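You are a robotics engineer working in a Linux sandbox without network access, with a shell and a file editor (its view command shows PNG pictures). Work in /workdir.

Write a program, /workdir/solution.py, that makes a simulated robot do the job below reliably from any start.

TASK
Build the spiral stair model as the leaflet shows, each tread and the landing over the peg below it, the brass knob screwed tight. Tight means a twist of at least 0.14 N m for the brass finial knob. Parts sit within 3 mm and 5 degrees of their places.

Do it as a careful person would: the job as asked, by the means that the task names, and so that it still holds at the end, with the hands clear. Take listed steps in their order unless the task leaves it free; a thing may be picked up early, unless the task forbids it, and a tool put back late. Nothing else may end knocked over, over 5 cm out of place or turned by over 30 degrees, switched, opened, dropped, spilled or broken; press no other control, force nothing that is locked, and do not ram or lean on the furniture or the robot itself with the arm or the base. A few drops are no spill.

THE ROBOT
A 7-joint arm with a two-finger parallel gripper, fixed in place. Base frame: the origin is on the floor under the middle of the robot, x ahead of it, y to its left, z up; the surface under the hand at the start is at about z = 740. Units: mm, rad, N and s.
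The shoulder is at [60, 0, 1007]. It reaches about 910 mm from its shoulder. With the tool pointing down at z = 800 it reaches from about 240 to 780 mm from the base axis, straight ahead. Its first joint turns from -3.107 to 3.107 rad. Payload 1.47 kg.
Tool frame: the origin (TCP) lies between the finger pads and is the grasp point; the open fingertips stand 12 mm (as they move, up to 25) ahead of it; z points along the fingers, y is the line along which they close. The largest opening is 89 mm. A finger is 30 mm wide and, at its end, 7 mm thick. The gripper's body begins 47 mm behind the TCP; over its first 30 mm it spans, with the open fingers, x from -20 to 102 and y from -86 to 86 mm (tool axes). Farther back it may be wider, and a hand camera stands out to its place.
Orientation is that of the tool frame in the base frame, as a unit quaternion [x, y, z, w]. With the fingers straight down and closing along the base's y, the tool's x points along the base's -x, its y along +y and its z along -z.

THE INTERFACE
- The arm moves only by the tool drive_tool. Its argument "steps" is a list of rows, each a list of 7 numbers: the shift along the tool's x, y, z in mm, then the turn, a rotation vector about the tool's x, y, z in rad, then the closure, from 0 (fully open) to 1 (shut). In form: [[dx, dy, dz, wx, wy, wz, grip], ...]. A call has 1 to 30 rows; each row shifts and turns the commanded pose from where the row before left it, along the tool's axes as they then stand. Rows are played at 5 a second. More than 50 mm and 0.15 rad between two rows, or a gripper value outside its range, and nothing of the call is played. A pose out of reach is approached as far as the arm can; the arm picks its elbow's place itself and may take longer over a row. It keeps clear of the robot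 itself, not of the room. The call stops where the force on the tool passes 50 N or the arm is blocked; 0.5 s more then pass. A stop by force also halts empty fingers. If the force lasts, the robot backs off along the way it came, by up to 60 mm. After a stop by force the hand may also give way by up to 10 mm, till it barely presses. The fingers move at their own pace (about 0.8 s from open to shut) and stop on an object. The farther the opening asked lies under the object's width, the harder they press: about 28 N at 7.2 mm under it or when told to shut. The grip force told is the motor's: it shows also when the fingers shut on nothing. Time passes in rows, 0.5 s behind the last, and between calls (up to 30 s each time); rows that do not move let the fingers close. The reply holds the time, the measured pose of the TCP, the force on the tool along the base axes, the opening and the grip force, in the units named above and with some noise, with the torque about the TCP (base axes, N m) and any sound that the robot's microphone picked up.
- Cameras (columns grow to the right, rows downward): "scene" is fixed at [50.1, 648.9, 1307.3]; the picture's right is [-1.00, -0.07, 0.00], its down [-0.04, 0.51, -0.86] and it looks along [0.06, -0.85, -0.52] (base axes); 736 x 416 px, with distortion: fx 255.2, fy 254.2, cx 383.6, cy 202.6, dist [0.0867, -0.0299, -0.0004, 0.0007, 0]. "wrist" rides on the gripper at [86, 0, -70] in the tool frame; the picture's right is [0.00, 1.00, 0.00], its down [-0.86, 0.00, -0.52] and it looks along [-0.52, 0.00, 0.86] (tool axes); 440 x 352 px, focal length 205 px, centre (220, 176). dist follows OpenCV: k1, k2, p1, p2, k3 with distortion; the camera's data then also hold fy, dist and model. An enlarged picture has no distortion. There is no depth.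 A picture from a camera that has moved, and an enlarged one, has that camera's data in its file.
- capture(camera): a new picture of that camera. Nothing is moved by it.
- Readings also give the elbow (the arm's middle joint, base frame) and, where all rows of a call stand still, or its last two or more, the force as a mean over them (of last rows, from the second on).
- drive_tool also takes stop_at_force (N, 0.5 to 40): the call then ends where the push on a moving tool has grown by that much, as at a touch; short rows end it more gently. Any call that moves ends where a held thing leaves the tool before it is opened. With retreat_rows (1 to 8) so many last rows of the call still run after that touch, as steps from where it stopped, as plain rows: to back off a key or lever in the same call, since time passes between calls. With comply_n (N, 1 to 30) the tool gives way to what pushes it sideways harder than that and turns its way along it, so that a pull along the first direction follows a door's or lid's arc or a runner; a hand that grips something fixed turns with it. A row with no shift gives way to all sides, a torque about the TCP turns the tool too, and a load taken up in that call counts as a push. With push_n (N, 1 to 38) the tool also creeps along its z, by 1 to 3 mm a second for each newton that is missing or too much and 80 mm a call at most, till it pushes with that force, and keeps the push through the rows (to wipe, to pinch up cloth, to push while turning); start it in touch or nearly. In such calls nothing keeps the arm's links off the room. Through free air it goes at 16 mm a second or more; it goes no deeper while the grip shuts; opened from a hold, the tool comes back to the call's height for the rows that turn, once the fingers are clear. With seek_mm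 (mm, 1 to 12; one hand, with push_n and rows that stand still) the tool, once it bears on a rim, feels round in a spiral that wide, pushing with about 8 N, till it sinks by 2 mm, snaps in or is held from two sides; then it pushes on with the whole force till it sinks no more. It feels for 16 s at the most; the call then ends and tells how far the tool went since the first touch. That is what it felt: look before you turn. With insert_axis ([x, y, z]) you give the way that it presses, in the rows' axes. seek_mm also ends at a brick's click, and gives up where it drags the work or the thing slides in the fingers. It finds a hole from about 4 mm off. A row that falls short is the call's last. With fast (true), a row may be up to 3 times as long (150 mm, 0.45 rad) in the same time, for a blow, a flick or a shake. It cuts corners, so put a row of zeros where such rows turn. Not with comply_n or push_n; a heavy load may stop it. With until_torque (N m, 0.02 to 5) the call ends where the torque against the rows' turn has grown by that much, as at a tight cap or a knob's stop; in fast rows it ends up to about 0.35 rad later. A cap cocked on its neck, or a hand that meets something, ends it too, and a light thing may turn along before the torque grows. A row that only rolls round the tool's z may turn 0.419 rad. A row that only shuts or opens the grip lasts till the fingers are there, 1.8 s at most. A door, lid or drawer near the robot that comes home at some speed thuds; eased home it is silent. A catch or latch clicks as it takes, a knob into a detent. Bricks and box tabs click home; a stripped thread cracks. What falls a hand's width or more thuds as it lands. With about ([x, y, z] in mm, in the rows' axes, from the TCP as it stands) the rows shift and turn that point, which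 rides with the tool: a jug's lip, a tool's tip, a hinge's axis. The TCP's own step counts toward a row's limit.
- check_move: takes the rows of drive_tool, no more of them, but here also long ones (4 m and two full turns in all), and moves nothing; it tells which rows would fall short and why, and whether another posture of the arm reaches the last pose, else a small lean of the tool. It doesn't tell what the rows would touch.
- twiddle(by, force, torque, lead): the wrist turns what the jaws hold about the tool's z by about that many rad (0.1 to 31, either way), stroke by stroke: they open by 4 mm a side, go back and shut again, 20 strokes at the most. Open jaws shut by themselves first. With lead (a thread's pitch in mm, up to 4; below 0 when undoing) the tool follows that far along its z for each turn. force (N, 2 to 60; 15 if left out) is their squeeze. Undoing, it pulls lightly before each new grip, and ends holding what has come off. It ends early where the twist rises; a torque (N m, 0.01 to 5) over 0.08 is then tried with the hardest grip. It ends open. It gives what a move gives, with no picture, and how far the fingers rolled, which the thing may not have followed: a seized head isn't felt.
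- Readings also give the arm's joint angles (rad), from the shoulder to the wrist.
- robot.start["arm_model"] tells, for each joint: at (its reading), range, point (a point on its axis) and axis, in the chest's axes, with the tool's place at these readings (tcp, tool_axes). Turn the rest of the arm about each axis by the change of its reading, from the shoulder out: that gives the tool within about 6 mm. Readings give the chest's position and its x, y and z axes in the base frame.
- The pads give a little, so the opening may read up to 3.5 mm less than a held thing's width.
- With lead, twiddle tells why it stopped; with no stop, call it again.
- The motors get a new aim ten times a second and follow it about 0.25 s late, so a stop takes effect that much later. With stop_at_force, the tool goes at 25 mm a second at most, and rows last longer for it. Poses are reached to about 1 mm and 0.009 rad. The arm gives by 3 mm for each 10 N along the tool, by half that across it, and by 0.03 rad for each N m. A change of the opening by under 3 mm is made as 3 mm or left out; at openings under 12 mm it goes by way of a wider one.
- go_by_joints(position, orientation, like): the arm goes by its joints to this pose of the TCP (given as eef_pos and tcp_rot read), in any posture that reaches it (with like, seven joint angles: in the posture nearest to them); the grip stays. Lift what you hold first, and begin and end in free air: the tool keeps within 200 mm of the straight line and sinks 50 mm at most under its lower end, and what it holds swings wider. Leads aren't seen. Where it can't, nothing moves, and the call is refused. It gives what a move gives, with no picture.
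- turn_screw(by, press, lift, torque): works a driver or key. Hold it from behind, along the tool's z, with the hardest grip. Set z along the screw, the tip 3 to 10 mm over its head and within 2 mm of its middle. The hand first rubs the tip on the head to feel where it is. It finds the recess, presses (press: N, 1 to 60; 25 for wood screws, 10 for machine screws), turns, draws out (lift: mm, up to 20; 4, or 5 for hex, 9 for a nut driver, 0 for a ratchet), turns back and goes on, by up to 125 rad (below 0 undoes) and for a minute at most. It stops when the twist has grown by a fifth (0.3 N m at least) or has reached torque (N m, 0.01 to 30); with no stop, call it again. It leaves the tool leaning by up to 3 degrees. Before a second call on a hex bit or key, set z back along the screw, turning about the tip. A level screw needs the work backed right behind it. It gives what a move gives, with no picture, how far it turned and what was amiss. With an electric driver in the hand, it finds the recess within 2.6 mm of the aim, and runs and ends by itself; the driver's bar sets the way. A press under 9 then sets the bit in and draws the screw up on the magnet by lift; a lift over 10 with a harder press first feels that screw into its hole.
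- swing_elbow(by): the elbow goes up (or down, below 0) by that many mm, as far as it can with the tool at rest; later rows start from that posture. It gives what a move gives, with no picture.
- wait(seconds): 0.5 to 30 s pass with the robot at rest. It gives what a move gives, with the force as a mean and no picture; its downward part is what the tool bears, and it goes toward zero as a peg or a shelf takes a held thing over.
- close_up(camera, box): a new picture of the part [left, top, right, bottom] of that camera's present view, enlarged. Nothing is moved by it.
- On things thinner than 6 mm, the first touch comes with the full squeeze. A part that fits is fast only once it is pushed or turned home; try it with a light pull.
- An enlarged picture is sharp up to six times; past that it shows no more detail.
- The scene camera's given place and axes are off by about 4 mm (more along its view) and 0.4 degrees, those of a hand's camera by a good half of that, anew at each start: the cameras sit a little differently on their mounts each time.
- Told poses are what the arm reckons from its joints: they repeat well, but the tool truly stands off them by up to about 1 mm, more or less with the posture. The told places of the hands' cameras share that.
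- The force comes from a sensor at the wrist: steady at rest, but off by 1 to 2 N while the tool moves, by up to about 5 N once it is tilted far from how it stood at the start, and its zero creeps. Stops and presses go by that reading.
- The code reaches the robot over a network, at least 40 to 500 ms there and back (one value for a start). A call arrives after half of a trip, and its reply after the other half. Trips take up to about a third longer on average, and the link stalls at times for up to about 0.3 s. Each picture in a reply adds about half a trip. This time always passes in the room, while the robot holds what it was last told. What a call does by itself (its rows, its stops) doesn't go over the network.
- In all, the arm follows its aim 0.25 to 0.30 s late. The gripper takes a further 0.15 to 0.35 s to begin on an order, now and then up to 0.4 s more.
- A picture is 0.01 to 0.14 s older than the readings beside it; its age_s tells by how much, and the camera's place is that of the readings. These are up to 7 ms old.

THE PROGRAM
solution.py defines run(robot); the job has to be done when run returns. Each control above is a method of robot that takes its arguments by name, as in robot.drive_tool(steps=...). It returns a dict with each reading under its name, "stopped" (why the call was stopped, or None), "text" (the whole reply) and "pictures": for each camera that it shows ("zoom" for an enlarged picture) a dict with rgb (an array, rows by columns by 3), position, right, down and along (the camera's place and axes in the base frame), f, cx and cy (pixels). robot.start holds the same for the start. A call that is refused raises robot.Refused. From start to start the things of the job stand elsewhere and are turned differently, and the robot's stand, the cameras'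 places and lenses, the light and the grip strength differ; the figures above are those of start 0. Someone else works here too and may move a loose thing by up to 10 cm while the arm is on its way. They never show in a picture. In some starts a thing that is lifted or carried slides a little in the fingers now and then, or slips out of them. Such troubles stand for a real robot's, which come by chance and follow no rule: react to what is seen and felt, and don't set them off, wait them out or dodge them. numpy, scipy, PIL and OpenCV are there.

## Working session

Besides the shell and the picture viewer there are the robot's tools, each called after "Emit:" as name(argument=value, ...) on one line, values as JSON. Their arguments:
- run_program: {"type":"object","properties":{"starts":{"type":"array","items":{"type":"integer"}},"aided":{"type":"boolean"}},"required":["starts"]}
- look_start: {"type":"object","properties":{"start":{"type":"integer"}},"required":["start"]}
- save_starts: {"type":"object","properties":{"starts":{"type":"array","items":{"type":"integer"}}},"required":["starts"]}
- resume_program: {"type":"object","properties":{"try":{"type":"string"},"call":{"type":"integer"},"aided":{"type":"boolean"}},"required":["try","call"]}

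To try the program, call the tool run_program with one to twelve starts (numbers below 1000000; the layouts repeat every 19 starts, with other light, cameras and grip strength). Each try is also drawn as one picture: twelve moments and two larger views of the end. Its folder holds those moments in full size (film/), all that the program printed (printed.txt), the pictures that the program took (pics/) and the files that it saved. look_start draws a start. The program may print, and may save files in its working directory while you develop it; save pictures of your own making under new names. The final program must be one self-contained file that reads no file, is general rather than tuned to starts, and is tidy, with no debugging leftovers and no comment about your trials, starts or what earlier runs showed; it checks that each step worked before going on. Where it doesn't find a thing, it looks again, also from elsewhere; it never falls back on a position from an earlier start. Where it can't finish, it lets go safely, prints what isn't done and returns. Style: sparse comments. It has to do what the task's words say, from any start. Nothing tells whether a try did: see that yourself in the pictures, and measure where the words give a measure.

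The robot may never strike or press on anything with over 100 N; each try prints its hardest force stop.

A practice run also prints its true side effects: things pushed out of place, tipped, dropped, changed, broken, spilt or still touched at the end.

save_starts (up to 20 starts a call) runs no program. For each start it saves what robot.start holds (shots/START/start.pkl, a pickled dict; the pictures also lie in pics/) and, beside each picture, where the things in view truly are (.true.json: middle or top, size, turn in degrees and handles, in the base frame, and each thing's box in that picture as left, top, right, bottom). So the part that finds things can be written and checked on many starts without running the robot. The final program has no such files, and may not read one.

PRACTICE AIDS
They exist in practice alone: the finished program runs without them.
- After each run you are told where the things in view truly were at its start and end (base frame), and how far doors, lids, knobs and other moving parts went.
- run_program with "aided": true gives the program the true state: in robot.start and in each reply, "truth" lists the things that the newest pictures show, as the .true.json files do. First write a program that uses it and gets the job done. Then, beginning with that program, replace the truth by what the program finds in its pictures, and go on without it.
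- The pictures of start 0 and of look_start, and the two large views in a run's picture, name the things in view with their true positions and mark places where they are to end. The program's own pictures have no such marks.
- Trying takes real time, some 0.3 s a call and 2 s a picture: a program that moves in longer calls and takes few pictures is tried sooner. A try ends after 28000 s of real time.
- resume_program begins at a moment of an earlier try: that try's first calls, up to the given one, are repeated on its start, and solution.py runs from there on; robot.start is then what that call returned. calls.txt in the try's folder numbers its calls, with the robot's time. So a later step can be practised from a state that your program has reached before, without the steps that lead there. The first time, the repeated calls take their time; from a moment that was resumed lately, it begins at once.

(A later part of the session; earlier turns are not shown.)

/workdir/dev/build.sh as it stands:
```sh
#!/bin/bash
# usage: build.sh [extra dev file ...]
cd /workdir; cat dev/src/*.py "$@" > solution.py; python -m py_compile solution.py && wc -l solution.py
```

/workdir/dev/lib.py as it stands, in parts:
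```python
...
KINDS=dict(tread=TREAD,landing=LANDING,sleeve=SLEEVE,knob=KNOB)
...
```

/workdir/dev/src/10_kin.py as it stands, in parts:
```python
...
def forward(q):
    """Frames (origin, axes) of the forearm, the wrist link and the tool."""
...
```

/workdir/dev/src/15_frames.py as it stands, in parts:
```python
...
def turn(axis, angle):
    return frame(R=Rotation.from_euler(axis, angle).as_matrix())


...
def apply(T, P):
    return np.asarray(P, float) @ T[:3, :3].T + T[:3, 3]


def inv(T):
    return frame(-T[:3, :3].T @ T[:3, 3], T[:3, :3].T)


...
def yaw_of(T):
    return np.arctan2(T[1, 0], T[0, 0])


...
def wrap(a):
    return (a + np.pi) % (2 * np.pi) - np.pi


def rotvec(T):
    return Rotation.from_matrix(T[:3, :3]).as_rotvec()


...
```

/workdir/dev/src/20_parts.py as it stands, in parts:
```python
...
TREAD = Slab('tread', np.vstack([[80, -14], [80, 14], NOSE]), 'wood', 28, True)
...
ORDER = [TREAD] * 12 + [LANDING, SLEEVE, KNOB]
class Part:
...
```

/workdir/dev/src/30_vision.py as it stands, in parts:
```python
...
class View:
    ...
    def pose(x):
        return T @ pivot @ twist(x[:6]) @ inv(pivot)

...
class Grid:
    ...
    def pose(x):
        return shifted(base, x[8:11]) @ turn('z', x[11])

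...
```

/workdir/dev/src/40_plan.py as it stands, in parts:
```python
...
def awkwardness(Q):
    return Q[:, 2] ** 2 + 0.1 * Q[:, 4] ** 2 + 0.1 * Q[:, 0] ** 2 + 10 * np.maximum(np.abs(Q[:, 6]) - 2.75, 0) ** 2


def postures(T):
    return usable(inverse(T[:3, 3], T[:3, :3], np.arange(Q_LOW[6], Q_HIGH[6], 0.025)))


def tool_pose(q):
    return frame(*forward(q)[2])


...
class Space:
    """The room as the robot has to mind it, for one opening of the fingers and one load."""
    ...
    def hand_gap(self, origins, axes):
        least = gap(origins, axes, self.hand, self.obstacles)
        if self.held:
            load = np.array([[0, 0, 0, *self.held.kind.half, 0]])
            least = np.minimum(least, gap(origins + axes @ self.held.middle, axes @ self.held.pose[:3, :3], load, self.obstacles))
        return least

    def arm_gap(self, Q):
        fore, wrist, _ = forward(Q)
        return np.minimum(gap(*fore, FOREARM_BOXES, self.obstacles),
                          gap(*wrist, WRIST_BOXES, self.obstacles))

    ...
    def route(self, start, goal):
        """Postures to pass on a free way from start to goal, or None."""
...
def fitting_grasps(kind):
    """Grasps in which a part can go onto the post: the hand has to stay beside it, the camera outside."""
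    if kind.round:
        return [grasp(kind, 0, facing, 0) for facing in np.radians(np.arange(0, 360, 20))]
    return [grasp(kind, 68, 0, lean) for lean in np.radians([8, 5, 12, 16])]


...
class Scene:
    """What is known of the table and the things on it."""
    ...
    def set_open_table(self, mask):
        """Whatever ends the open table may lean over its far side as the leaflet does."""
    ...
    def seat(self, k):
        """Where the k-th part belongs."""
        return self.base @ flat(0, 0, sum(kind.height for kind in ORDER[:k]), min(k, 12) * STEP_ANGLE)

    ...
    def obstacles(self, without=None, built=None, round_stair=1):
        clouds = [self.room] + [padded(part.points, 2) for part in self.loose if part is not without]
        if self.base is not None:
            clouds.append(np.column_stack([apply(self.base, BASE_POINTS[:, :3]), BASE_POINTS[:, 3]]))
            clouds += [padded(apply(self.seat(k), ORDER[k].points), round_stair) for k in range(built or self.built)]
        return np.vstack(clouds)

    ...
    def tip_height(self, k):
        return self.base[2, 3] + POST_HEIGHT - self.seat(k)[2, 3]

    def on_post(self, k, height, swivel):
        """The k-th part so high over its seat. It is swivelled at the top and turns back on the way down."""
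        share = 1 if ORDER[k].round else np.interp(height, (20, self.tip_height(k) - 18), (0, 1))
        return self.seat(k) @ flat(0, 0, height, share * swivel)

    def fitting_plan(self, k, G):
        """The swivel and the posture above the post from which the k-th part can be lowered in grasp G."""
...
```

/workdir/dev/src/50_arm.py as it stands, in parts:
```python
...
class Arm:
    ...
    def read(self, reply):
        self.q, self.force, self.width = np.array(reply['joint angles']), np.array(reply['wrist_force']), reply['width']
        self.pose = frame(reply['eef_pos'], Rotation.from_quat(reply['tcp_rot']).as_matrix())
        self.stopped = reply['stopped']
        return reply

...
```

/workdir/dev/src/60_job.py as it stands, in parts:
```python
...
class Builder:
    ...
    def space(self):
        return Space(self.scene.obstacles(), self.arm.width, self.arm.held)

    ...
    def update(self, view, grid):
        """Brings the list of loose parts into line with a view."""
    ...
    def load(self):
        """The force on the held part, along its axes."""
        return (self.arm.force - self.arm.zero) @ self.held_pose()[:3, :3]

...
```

```bash
cd /workdir; cat > dev/ctx.sh <<'EOF'
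# usage: ctx.sh run pattern before after
grep -B${3:-6} -A${4:-6} -e "$2" runs/$1/trace.txt | grep -v -e walls -e ' back ' | cut -c1-150
EOF
bash dev/ctx.sh 027_start19 'Setback.*slipped' 7 5; echo ======; bash dev/ctx.sh 027_start24 'Setback' 5 3; echo =====; bash dev/ctx.sh 027_start22 'Setback' 7 6; echo; grep -h -A12 'fit_on 14' runs/027_*/trace.txt | cut -c1-150
```

```text
    seat -1.54 False [-0.99 -0.89  2.3 ]
    seen [-0.37  1.3  -1.  ] [ 0.02  0.03 -0.56] 0.95
step @120 built 1 loose 14
> pick tread[541. 191.]/23 [4] @120 174s
  # drive_tool @126: stopped in row 4: the held thing left the tool; the commanded pose is now the measured one F=[-0.8, 0.0, 0.1] w=0.0 z=827.3 
  ! pick: Trouble('the tread slipped out of the fingers')
Setback: the tread slipped out of the fingers.
step @127 built 1 loose 13
> pick tread[517. -79.]/118 [4] @127 184s
> fit_on 1 @135 198s
    probe [-0.42  0.22  0.  ] True -5.12 at [-0.07  0.34  0.  ] F [-0.09 -0.05  0.1 ]
--
    seat -0.74 False [-0.88  0.3   2.  ]
    seen [-0.67  0.22 -0.78] [-0.25  0.2  -0.58] 0.95
step @164 built 2 loose 12
> pick tread[713. 226.]/-124 [4] @164 241s
  # drive_tool @170: stopped in row 4: the held thing left the tool; the commanded pose is now the measured one F=[-0.2, 0.0, -0.4] w=0.0 z=829.2 
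  ! pick: Trouble('the tread slipped out of the fingers')
Setback: the tread slipped out of the fingers.
step @171 built 2 loose 11
> pick tread[ 628. -181.]/30 [4] @171 254s
> fit_on 2 @178 270s
  hold change [-0.88 -0.34 -1.2 ] rot [-0.01  0.09  0.1 ] w=28.0
    probe [-0.44  0.09  0.  ] True -5.43 at [-0.2   0.02  0.  ] F [0.19 0.12 0.  ]
======
    seat 0.2 True [ 0.2 -0.2  1.5]
    seen [-0.18  0.14  0.41] [ 1.39  2.5  -0.06] 0.95
step @361 built 7 loose 8
> pick tread[ 741. -173.]/145 [4] @361 536s
  ! pick: Trouble('the fingers did not close on the tread')
Setback: the fingers did not close on the tread.
step @371 built 7 loose 8
> pick tread[ 741. -173.]/144 [4] @371 552s
  ! pick: Trouble('the tread is no longer where it was')
Setback: the tread is no longer where it was.
step @375 built 7 loose 8
> pick tread[401. 360.]/-24 [4] @375 554s
> fit_on 7 @382 570s
--
    seen [-1.34  0.07  0.68] [ 0.96  3.05 -0.13] 0.95
step @488 built 10 loose 5
> pick tread[ 835. -199.]/141 [4] @488 716s
> fit_on 10 @494 730s
  ! fit_on: Refused('it found no way there; nothing moved')
Setback: it found no way there; nothing moved.
step @496 built 10 loose 4
> park  @496 730s
> pick tread[ 676. -152.]/142 [4] @502 740s
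=====
    seat 1.82 True [1.01 0.32 0.81]
    seen [0.37 0.08 1.39] [0.87 2.76 0.2 ] 0.94
step @400 built 8 loose 7
> pick tread[580. 443.]/115 [4] @400 676s
> fit_on 8 @407 693s
  hold change [1.11 0.26 1.04] rot [ 0.08  0.07 -0.32] w=28.1
  ! fit_on: Trouble('the tread cannot go onto the post as it is held')
Setback: the tread cannot go onto the post as it is held.
step @409 built 8 loose 6
> park  @409 693s
> pick tread[580. 352.]/115 [4] @415 703s
> fit_on 8 @421 712s
  hold change [ 0.9  -0.26  1.43] rot [0.26 0.24 0.17] w=28.1
    probe [ 0.08 -0.29  0.  ] True -6.06 at [-0.08 -0.31 -0.  ] F [-0.2   0.22  0.  ]

> fit_on 14 @649 928s
  hold change [-1.77 -0.19 -3.56] rot [-0.35 -1.26 -0.06] w=26.9
    knob [0. 0. 0.] -4.23 -4.82 [-2.11 -0.94  3.49] None
    pull -4.82 [-2.32  1.46 -1.21]
    knob [-0.75  1.3   0.  ] -1.73 -3.54 [-2.06  3.67  0.6 ] None
    pull -3.53 [-1.24  4.26 -2.21]
  > tighten 14 @674 976s
    # twiddle @677:  F=[-0.3, 0.1, -0.3] w=39.2 z=1012.0 17.453
    # twiddle @678:  F=[-0.1, -0.4, -0.5] w=39.2 z=1009.8 15.708
    # twiddle @679: the twist at the wrist rose to the torque asked for F=[-0.4, -0.1, -0.4] w=39.2 z=1009.9 1.92
    seen [-1.38  0.32 -2.45] [-0.22  0.33  1.24] 0.99
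The stair is built and its knob is tight.
--
> fit_on 14 @567 1035s
  hold change [-1.3   0.06 -2.31] rot [ 0.49 -1.73  0.06] w=26.9
    knob [0. 0. 0.] -3.82 -4.23 [ 0.94 -0.6   0.8 ] None
    pull -4.23 [ 0.61  0.51 -6.4 ]
  > tighten 14 @578 1060s
    # twiddle @581:  F=[-0.4, 0.2, -0.4] w=40.7 z=1008.3 17.453
    # twiddle @582:  F=[-0.5, 0.0, -0.2] w=40.5 z=1004.9 15.533
    # twiddle @583: the twist at the wrist rose to the torque asked for F=[-0.3, 0.1, -0.5] w=40.5 z=1004.3 2.426
    seen [-0.99  0.44 -1.47] [-0.54  1.57 -2.4 ] 0.93
The stair is built and its knob is tight.
--
> fit_on 14 @648 1059s
    knob [0. 0. 0.] -2.63 -3.13 [-1.93 -1.23  3.09] None
    pull -3.03 [-2.88 -0.45 -4.41]
  > tighten 14 @659 1080s
    # twiddle @662:  F=[-0.2, -0.1, -0.8] w=40.8 z=1009.6 17.453
    # twiddle @663:  F=[0.0, 0.2, -0.9] w=40.5 z=1006.1 15.708
    # twiddle @664: the twist at the wrist rose to the torque asked for F=[0.3, 0.4, -1.1] w=40.0 z=1005.2 1.99
    seen [ 0.04 -0.06  0.04] [-1.08  1.11 -2.56] 0.97
The stair is built and its knob is tight.
--
> fit_on 14 @644 936s
  hold change [-1.04  0.04 -2.08] rot [ 0.34 -1.91  0.03] w=26.9
    knob [0. 0. 0.] -3.55 -3.96 [-2.39 -1.6   3.31] None
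    pull -3.95 [-2.72  0.57 -3.9 ]
  > tighten 14 @655 956s
    # twiddle @658:  F=[0.3, 0.9, -0.7] w=40.5 z=1007.9 17.453
    # twiddle @659:  F=[0.3, 0.3, -0.5] w=39.1 z=1005.9 15.708
    # twiddle @660: the twist at the wrist rose to the torque asked for F=[0.5, 0.9, -0.5] w=39.1 z=1005.6 1.92
    seen [-0.91 -0.06 -1.87] [-0.2   0.04 -0.81] 0.94
The stair is built and its knob is tight.
--
> fit_on 14 @660 1182s
  hold change [ 0.28  0.26 -1.82] rot [ 0.09 -2.57  0.01] w=26.4
    knob [0. 0. 0.] -3.5 -4.01 [-1.29  2.29  2.8 ] None
    pull -3.9 [-0.58  3.79 -1.31]
    knob [1.5 0.  0. ] -1.6 -3.1 [ 1.23 -2.36  1.39] None
    pull -3.1 [ 1.86 -1.96 -2.21]
  > tighten 14 @677 1223s
    # twiddle @680:  F=[0.9, -0.5, -1.1] w=39.1 z=1009.0 17.453
    # twiddle @681:  F=[1.4, -0.6, -1.0] w=39.1 z=1006.9 15.708
    # twiddle @682: the twist at the wrist rose to the torque asked for F=[1.1, -1.0, -1.5] w=39.1 z=1006.8 2.531
    seen [-0.46  0.95 -1.07] [1.56 1.1  1.07] 0.83
The stair is built and its knob is tight.
--
> fit_on 14 @658 1196s
  hold change [-0.5   0.31 -1.67] rot [ 0.37 -1.7  -0.  ] w=27.0
    knob [0. 0. 0.] -3.34 -3.94 [0.13 0.43 1.7 ] None
    pull -3.94 [ 0.05  0.35 -4.4 ]
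  > tighten 14 @669 1219s
    # twiddle @672:  F=[-0.7, 0.1, 0.7] w=40.3 z=1008.8 17.279
    # twiddle @673:  F=[-0.9, 0.4, 1.1] w=39.9 z=1006.2 15.708
    # twiddle @674: the twist at the wrist rose to the torque asked for F=[-0.9, 0.5, 1.3] w=39.1 z=1005.8 2.426
    seen [-1.27  0.3  -2.36] [-0.31 -1.42 -0.82] 0.91
The stair is built and its knob is tight.
```

```bash
cd /workdir; cat > dev/drift.py <<'EOF'
exec(open('/workdir/dev/lib.py').read())
import sys
A=[]
for r in sys.argv[1:]:
    d=pickle.load(open(f'{r}/out.pkl','rb')); S=Scene(np.zeros(3)); S.base=d['base']
    M=np.full((16,13),np.nan)
    for built,t in d['truth']:
        for k,kind in enumerate(ORDER[:min(built,13)]):
            c=apply(S.seat(k),kind.middle+[0,0,3.5*(kind is TREAD)])
            near=[x for x in t if kind.name in x['name'] and abs(x['centre'][2]-c[2])<7 and np.linalg.norm(x['centre'][:2]-c[:2])<15]
            if near: M[built,k]=np.degrees(wrap(np.radians(near[0]['yaw'])-yaw_of(S.seat(k))))
    A.append(M)
    print(r, np.degrees(yaw_of(S.base)).round(2), S.base[:3,3])
import warnings; warnings.simplefilter('ignore')
np.set_printoptions(precision=1, nanstr='')
print(np.nanmean(A,0)[1:]); print(np.nanstd(A,0)[-1])
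EOF
python dev/drift.py runs/027_*
```

```text
runs/027_start19 35.74 [604.95  49.51 753.91]
runs/027_start21 35.94 [605.08 150.2  754.3 ]
runs/027_start22 35.96 [604.77 149.56 754.17]
runs/027_start24 36.12 [604.92  99.83 754.47]
runs/027_start28 36.23 [604.49  99.85 754.34]
runs/027_start36 36.02 [604.92 149.55 754.52]
[[-0.7                                                            ]
 [-0.2 -0.2                                                       ]
 [-0.2 -0.3  0.3                                                  ]
 [-0.2 -0.2 -0.  -0.                                              ]
 [-0.5 -0.3 -0.   0.3  0.3                                        ]
 [-0.5 -0.3 -0.2  0.3  0.7  0.2                                   ]
 [-0.5 -0.3 -0.2  0.2  0.7  0.7  0.2                              ]
 [-0.5 -0.3 -0.2  0.2  0.7  1.   0.5  0.2                         ]
 [-0.5 -0.3 -0.2  0.5  0.7  1.3  1.2  1.  -0.3                    ]
 [-0.5 -0.3 -0.   0.5  0.7  1.3  1.7  1.7  1.3  0.2               ]
 [-0.5 -0.2 -0.   0.5  1.   1.3  1.8  2.   1.8  0.8 -0.           ]
 [-0.5 -0.2  0.2  0.7  1.2  1.7  1.8  2.5  2.2  1.5  0.5 -0.3     ]
 [-0.5 -0.2  0.2  1.   1.5  1.8  2.2  2.7  2.3  1.8  1.2  0.8  0.2]
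 [-0.5 -0.2  0.2  1.   1.5  1.8  2.3  2.7  2.7  1.8  1.5  1.2  0.3]
 [-0.7 -0.3  0.5  1.5  2.2  2.8  3.2  3.7  3.7  2.8  2.5  2.   1.5]]
[0.5 0.5 0.5 0.4 0.7 0.6 0.7 0.5 0.8 0.4 0.4 0.6 0.5]
```

```bash
cd /workdir; python - <<'EOF'
exec(open('/workdir/dev/lib.py').read())
d=pickle.load(open('runs/027_start19/out.pkl','rb'))
prev=None
for (built,t),s in zip(d['truth'],d['states']):
    cur={(x['name'][-6:],*x['centre'],x['yaw'],x['tilt']) for x in t if x['centre'][2]<760}
    if prev and cur-prev: print(s['call'],built,'gone',prev-cur,'new',cur-prev)
    prev=cur
print([ (x['name'],x['size']) for x in d['truth'][0][1]][-5:])
def scene_at(r,call):
    d=pickle.load(open(f'runs/{r}/out.pkl','rb')); s=min(d['states'],key=lambda s:abs(s['call']-call))
    S=Scene(np.array(d['start']['scene']['position'])); vars(S).update(s['scene']); S.set_open_table(d['margin']>0)
    S.loose=[Part(KINDS[n],T) for n,T in s['loose']]; return S,s,d
S,s,d=scene_at('027_start22',409)
G=inv(s['held'][1]); print(G[:3,3],np.degrees(rotvec(G@turn('x',np.pi))))
for G in [G]+fitting_grasps(TREAD):
    sp=Space(S.obstacles(),36); P=np.array([S.on_post(8,h,0)@G for h in np.linspace(S.tip_height(8)+22,0,22)])
    Q=postures(P[-1]); print(G[:3,3],'hand',sp.hand_gap(P[:,:3,3],P[:,:3,:3]).min().round(1),len(Q),'arm',sp.arm_gap(Q).max().round(1), S.fitting_plan(8,G))
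EOF
sed -n 492,497p runs/027_start24/calls.txt; grep -B3 -A1 'no way' runs/027_start28/trace.txt
```

```text
45 0 gone {(' tread', 738.0, -82.0, 751.0, 2.0, 0)} new {(' tread', 533.0, -296.0, 751.0, 2.0, 0)}
58 0 gone {(' tread', 715.0, -315.0, 751.0, -70.0, 0)} new {(' tread', 437.0, -369.0, 751.0, -70.0, 0)}
120 1 gone {(' tread', 539.0, 191.0, 751.0, 22.0, 0), ('sleeve', 740.0, 63.0, 754.0, -36.0, 0)} new {(' tread', 541.0, 190.0, 751.0, 23.0, 0)}
127 2 gone {(' tread', 518.0, -79.0, 751.0, 118.0, 0)} new {('sleeve', 740.0, 63.0, 754.0, -36.0, 0)}
164 2 gone {(' tread', 711.0, 226.0, 751.0, -124.0, 0)} new {(' tread', 700.0, 210.0, 751.0, -112.0, 0)}
407 8 gone {(' tread', 533.0, -296.0, 751.0, 2.0, 0)} new {(' tread', 481.0, -228.0, 751.0, 19.0, 0)}
560 12 gone {('sleeve', 740.0, 63.0, 754.0, -36.0, 0)} new {('sleeve', 677.0, -128.0, 754.0, -36.0, 0)}
[('stair tread', [94.0, 28.0, 22.0]), ('stair landing', [94.0, 54.0, 15.0]), ('newel sleeve', [20.0, 20.0, 28.0]), ('brass finial knob', [27.0, 27.0, 21.0]), ('leaflet', [420.0, 193.0, 265.0])]
[67.82  0.15 27.45] [-0.1   8.01  0.31]
[67.82  0.15 27.45] hand -0.0 64 arm 30.0 None
[68.9   0.   29.15] hand 1.8 63 arm 30.0 (np.float64(0.0), array([ 0.2 ,  0.01, -0.04,  1.85,  0.1 ,  1.17,  2.43]))
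[68.56  0.   28.52] hand 1.8 60 arm 30.0 (np.float64(0.0), array([ 0.18,  0.04, -0.01,  1.81,  0.06,  1.23,  2.46]))
[69.38  0.   29.88] hand 1.6 68 arm 30.0 (np.float64(0.0), array([ 0.22, -0.03, -0.08,  1.92,  0.15,  1.1 ,  2.39]))
[69.89  0.   30.47] hand 1.6 75 arm 30.0 (np.float64(0.0), array([ 0.09, -0.07,  0.03,  1.98,  0.22,  1.03,  2.33]))
492 726.7 s drive_tool
493 728.6 s drive_tool
494 730.0 s drive_tool
495 730.1 s close_up
496 730.5 s capture
497 732.7 s go_by_joints
step @472 built 10 loose 5
> pick tread[823. -96.]/142 [4] @472 843s
> fit_on 10 @478 860s
  ! fit_on: Refused('it found no way there; nothing moved')
Setback: it found no way there; nothing moved.
step @480 built 10 loose 4
```

```bash
cd /workdir; cat >> dev/lib.py <<'EOF'
def scene_at(r,call):
    d=pickle.load(open(f'/workdir/runs/{r}/out.pkl','rb')); s=min(d['states'],key=lambda s:abs(s['call']-call))
    S=Scene(np.array(d['start']['scene']['position'])); vars(S).update(s['scene']); S.set_open_table(d['margin']>0)
    S.loose=[Part(KINDS[n],T) for n,T in s['loose']]; return S,s,d
EOF
python - <<'EOF'
exec(open('/workdir/dev/lib.py').read())
for r,c in (('027_start24',496),('027_start28',480)):
    S,s,d=scene_at(r,c); held=Part(TREAD,s['held'][1]); T=s['arm']['aim']
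    sw,q=S.fitting_plan(10,inv(held.pose)); sp=Space(S.obstacles(),28,held)
    Q=postures(T); q0=Q[np.argmin(awkwardness(Q))]
    way=[q0]+sp.route(q0,q)
    for a in way: print(a, tool_pose(a)[:3,3])
    P=forward(np.linspace(way[0],way[1],9))[2][0]; print(P.round().T)
EOF
```

```text
[-0.2   1.09  0.01  0.84 -0.16  0.97 -2.59] [ 805.63 -175.97  830.49]
[-0.02  0.31 -0.06  1.31  0.29  1.57  1.38] [ 612.4    30.41 1089.51]
[-0.04  0.29 -0.02  1.48  0.28  1.43  1.36] [ 612.4    30.41 1039.51]
[[ 806.  793.  777.  758.  735.  709.  680.  648.  612.]
 [-176. -153. -128. -102.  -76.  -49.  -22.    5.   30.]
 [ 830.  865.  900.  933.  966.  999. 1030. 1060. 1090.]]
[-0.07  1.09 -0.01  0.8  -0.07  1.14 -2.54] [794.07 -74.53 829.09]
[ 0.07  0.29 -0.09  1.32  0.17  1.55  1.43] [ 611.88   30.54 1088.48]
[ 0.04  0.27 -0.05  1.49  0.15  1.4   1.42] [ 611.88   30.54 1038.48]
[[ 794.  782.  766.  747.  725.  700.  673.  644.  612.]
 [ -75.  -61.  -47.  -33.  -20.   -7.    6.   19.   31.]
 [ 829.  867.  903.  938.  972. 1004. 1034. 1062. 1088.]]
```

```bash
cd /workdir; cat > dev/exp7.py <<'EOF'

RESUME = '027_start24'
def _run(robot):
    b = Builder(robot); arm = b.arm
    q = b.scene.fitting_plan(10, inv(arm.held.pose))[1]
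    way = b.space().route(arm.q, q)
    print(arm.q, arm.pose[:3, 3])
    def swing(q, depth=0):
        try:
            arm.swing(q); print(depth, 'ok', q, arm.q, arm.pose[:3, 3])
        except robot.Refused as e:
            print(depth, 'refused', q, tool_pose(q)[:3, 3], e)
            if depth < 3:
                swing((arm.q + q) / 2, depth + 1); swing(q, depth + 1)
    for q in way: swing(q)
EOF
bash dev/build.sh dev/log.py dev/exp7.py
```

```text
1650 solution.py
```

Emit:
resume_program(try="027_start24", call=496)

```text
start 24: the program ran to its end; ended at 739 s after 6 calls; force stops 0; side effects: stair tread7 is still touched; picture: runs/028_start24/film.png
truly, at the start (base frame, mm): stair tread middle [621.0, 360.0, 751.0], turned -8.0 degrees; stair tread middle [553.0, -219.0, 751.0], turned -48.0 degrees; stair tread middle [384.0, 114.0, 751.0], turned 9.0 degrees; stair tread middle [413.0, -7.0, 751.0], turned 82.0 degrees; stair tread middle [758.0, 338.0, 751.0], turned 114.0 degrees; stair tread middle [517.0, -299.0, 751.0], turned 178.0 degrees; stair tread middle [504.0, 435.0, 751.0], turned -2.0 degrees; stair tread middle [740.0, -173.0, 751.0], turned 144.0 degrees; stair tread middle [401.0, 361.0, 751.0], turned -24.0 degrees; stair tread middle [728.0, 156.0, 751.0], turned -103.0 degrees; stair tread middle [636.0, 203.0, 751.0], turned -50.0 degrees; stair tread middle [740.0, -19.0, 751.0], turned 58.0 degrees; stair landing middle [578.0, -83.0, 747.0], turned -108.0 degrees; newel sleeve middle [740.0, 469.0, 754.0], turned 1.0 degrees; brass finial knob middle [474.0, 116.0, 750.0], turned 74.0 degrees
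truly, at the end (base frame, mm): stair tread middle [572.0, 99.0, 854.0], turned -178.0 degrees; stair tread middle [583.0, 75.0, 884.0], turned -131.0 degrees; stair tread middle [574.0, 113.0, 839.0], turned 158.0 degrees; stair tread middle [583.0, 124.0, 824.0], turned 133.0 degrees; stair tread middle [608.0, 133.0, 794.0], turned 84.0 degrees; stair tread middle [517.0, -299.0, 751.0], turned 178.0 degrees; stair tread middle [595.0, 68.0, 900.0], turned -108.0 degrees; stair tread middle [609.0, 67.0, 1020.0], turned -84.0 degrees; stair tread middle [575.0, 85.0, 869.0], turned -154.0 degrees; stair tread middle [631.0, 119.0, 765.0], turned 36.0 degrees; stair tread middle [621.0, 128.0, 780.0], turned 60.0 degrees; stair tread middle [594.0, 131.0, 809.0], turned 109.0 degrees; stair landing middle [578.0, -83.0, 747.0], turned -108.0 degrees; newel sleeve middle [532.0, 376.0, 754.0], turned 0.0 degrees; brass finial knob middle [412.0, 64.0, 750.0], turned 74.0 degrees
built 10
```

```bash
cd /workdir; cat runs/028*/trace.txt
```

```text
resumed at 496 730.0 730.2
[-0.21  1.09  0.02  0.84 -0.17  0.97 -2.59] [ 805.6 -175.8  830.4]
0 refused [-0.02  0.31 -0.06  1.31  0.29  1.57  1.38] [ 612.4    30.41 1089.51] it found no way there; nothing moved
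1 refused [-0.11  0.7  -0.02  1.07  0.06  1.27 -0.6 ] [734.66 -76.07 966.82] it found no way there; nothing moved
2 ok [-0.16  0.89 -0.    0.96 -0.06  1.12 -1.6 ] [-0.16  0.89 -0.01  0.96 -0.05  1.12 -1.6 ] [ 776.8 -128.2  899.9]
2 ok [-0.11  0.7  -0.02  1.07  0.06  1.27 -0.6 ] [-0.1   0.7  -0.05  1.07  0.08  1.28 -0.62] [734.6 -76.1 966.5]
1 ok [-0.02  0.31 -0.06  1.31  0.29  1.57  1.38] [ 0.01  0.31 -0.1   1.31  0.3   1.57  1.38] [ 612.5   30.4 1089.3]
0 ok [-0.04  0.29 -0.02  1.48  0.28  1.43  1.36] [-0.04  0.29 -0.02  1.48  0.28  1.42  1.35] [ 612.5   31.  1039.4]
```

```bash
cd /workdir; cat > dev/stats.py <<'EOF'
import sys,re,numpy as np
np.set_printoptions(precision=2, suppress=True, linewidth=170)
num=lambda s:[float(x) for x in re.findall(r'-?\d+\.?\d*(?:e-?\d+)?',s)]
seen={};cnt={}
for r in sys.argv[1:]:
    k=None;c={}
    for l in open(r+'/trace.txt'):
        w=l.split()
        if not w: continue
        if 'fit_on' in l and w[0]=='>': k=int(w[2])
        if w[0]=='seen': seen.setdefault('tread' if k<12 else k,[]).append(num(l))
        key=w[0] if w[0] not in '>#' else w[0]+w[1]
        c[key]=c.get(key,0)+1
    print(r[5:],{k:c.get(k,0) for k in ('probe','pressed','rubbed','load','peg','hold','knob','>park','>drag','>survey','#drive_tool','#go_by_joints','#SOUND','Setback:') if c.get(k)})
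for k,v in seen.items():
    v=np.array(v); print(k,'mean',v.mean(0),'\n   min',v.min(0),'\n   max',v.max(0))
EOF
python dev/stats.py runs/027_*; grep -h -e '^ *peg' -e '^ *seat' runs/027_*/trace.txt | awk '{ if ($1=="peg") print "peg",$4; else print "seat",$2}' | sort -k1,1 -k2,2n | awk '{a[$1]=a[$1]" "$2} END{for(k in a){n=split(a[k],b," "); print k,n,b[1],b[int(n/2)],b[n-3],b[n-2],b[n-1],b[n]}}'
```

```text
027_start19 {'probe': 14, 'rubbed': 7, 'load': 30, 'peg': 13, 'hold': 12, 'knob': 2, '>park': 4, '>survey': 1, '#drive_tool': 2, 'Setback:': 4}
027_start21 {'probe': 14, 'rubbed': 3, 'load': 28, 'peg': 13, 'hold': 3, 'knob': 1, '>park': 1, '>survey': 1}
027_start22 {'probe': 14, 'rubbed': 4, 'load': 28, 'peg': 14, 'hold': 6, 'knob': 1, '>park': 5, '>drag': 1, '>survey': 1, 'Setback:': 1}
027_start24 {'probe': 14, 'rubbed': 1, 'load': 29, 'peg': 13, 'hold': 2, 'knob': 1, '>park': 5, '>drag': 1, '>survey': 1, 'Setback:': 3}
027_start28 {'probe': 14, 'rubbed': 5, 'load': 28, 'peg': 13, 'hold': 2, 'knob': 2, '>park': 4, '>drag': 2, '>survey': 1, 'Setback:': 3}
027_start36 {'probe': 14, 'rubbed': 3, 'load': 29, 'peg': 13, 'hold': 1, 'knob': 1, '>park': 6, '>drag': 1, '>survey': 1, 'Setback:': 1}
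tread mean [-0.51  0.18  0.5   0.52  2.22 -0.05  0.94] 
   min [-1.56 -0.82 -1.   -1.98 -0.04 -0.92  0.86] 
   max [0.62 1.3  1.82 2.03 3.33 0.92 0.95]
12 mean [-0.72 -0.32  2.17 -3.18  3.87  0.12  0.95] 
   min [-1.47 -0.49  1.57 -3.79  3.64 -0.26  0.94] 
   max [-0.02 -0.04  3.06 -1.87  3.97  0.71  0.95]
13 mean [-0.61 -0.01  1.25  0.08  2.7  -2.33  0.76] 
   min [-0.88 -0.21  0.86 -0.38  2.53 -3.04  0.74] 
   max [-0.45  0.43  1.76  0.61  2.81 -1.66  0.78]
14 mean [-0.83  0.32 -1.53 -0.13  0.46 -0.71  0.93] 
   min [-1.38 -0.06 -2.45 -1.08 -1.42 -2.56  0.83] 
   max [0.04 0.95 0.04 1.56 1.57 1.24 0.99]
seat 84 -1.54 0.18 1.39 1.53 1.81 1.82
peg 79 0.94 1.69 2.38 2.44 2.6 3.3
```

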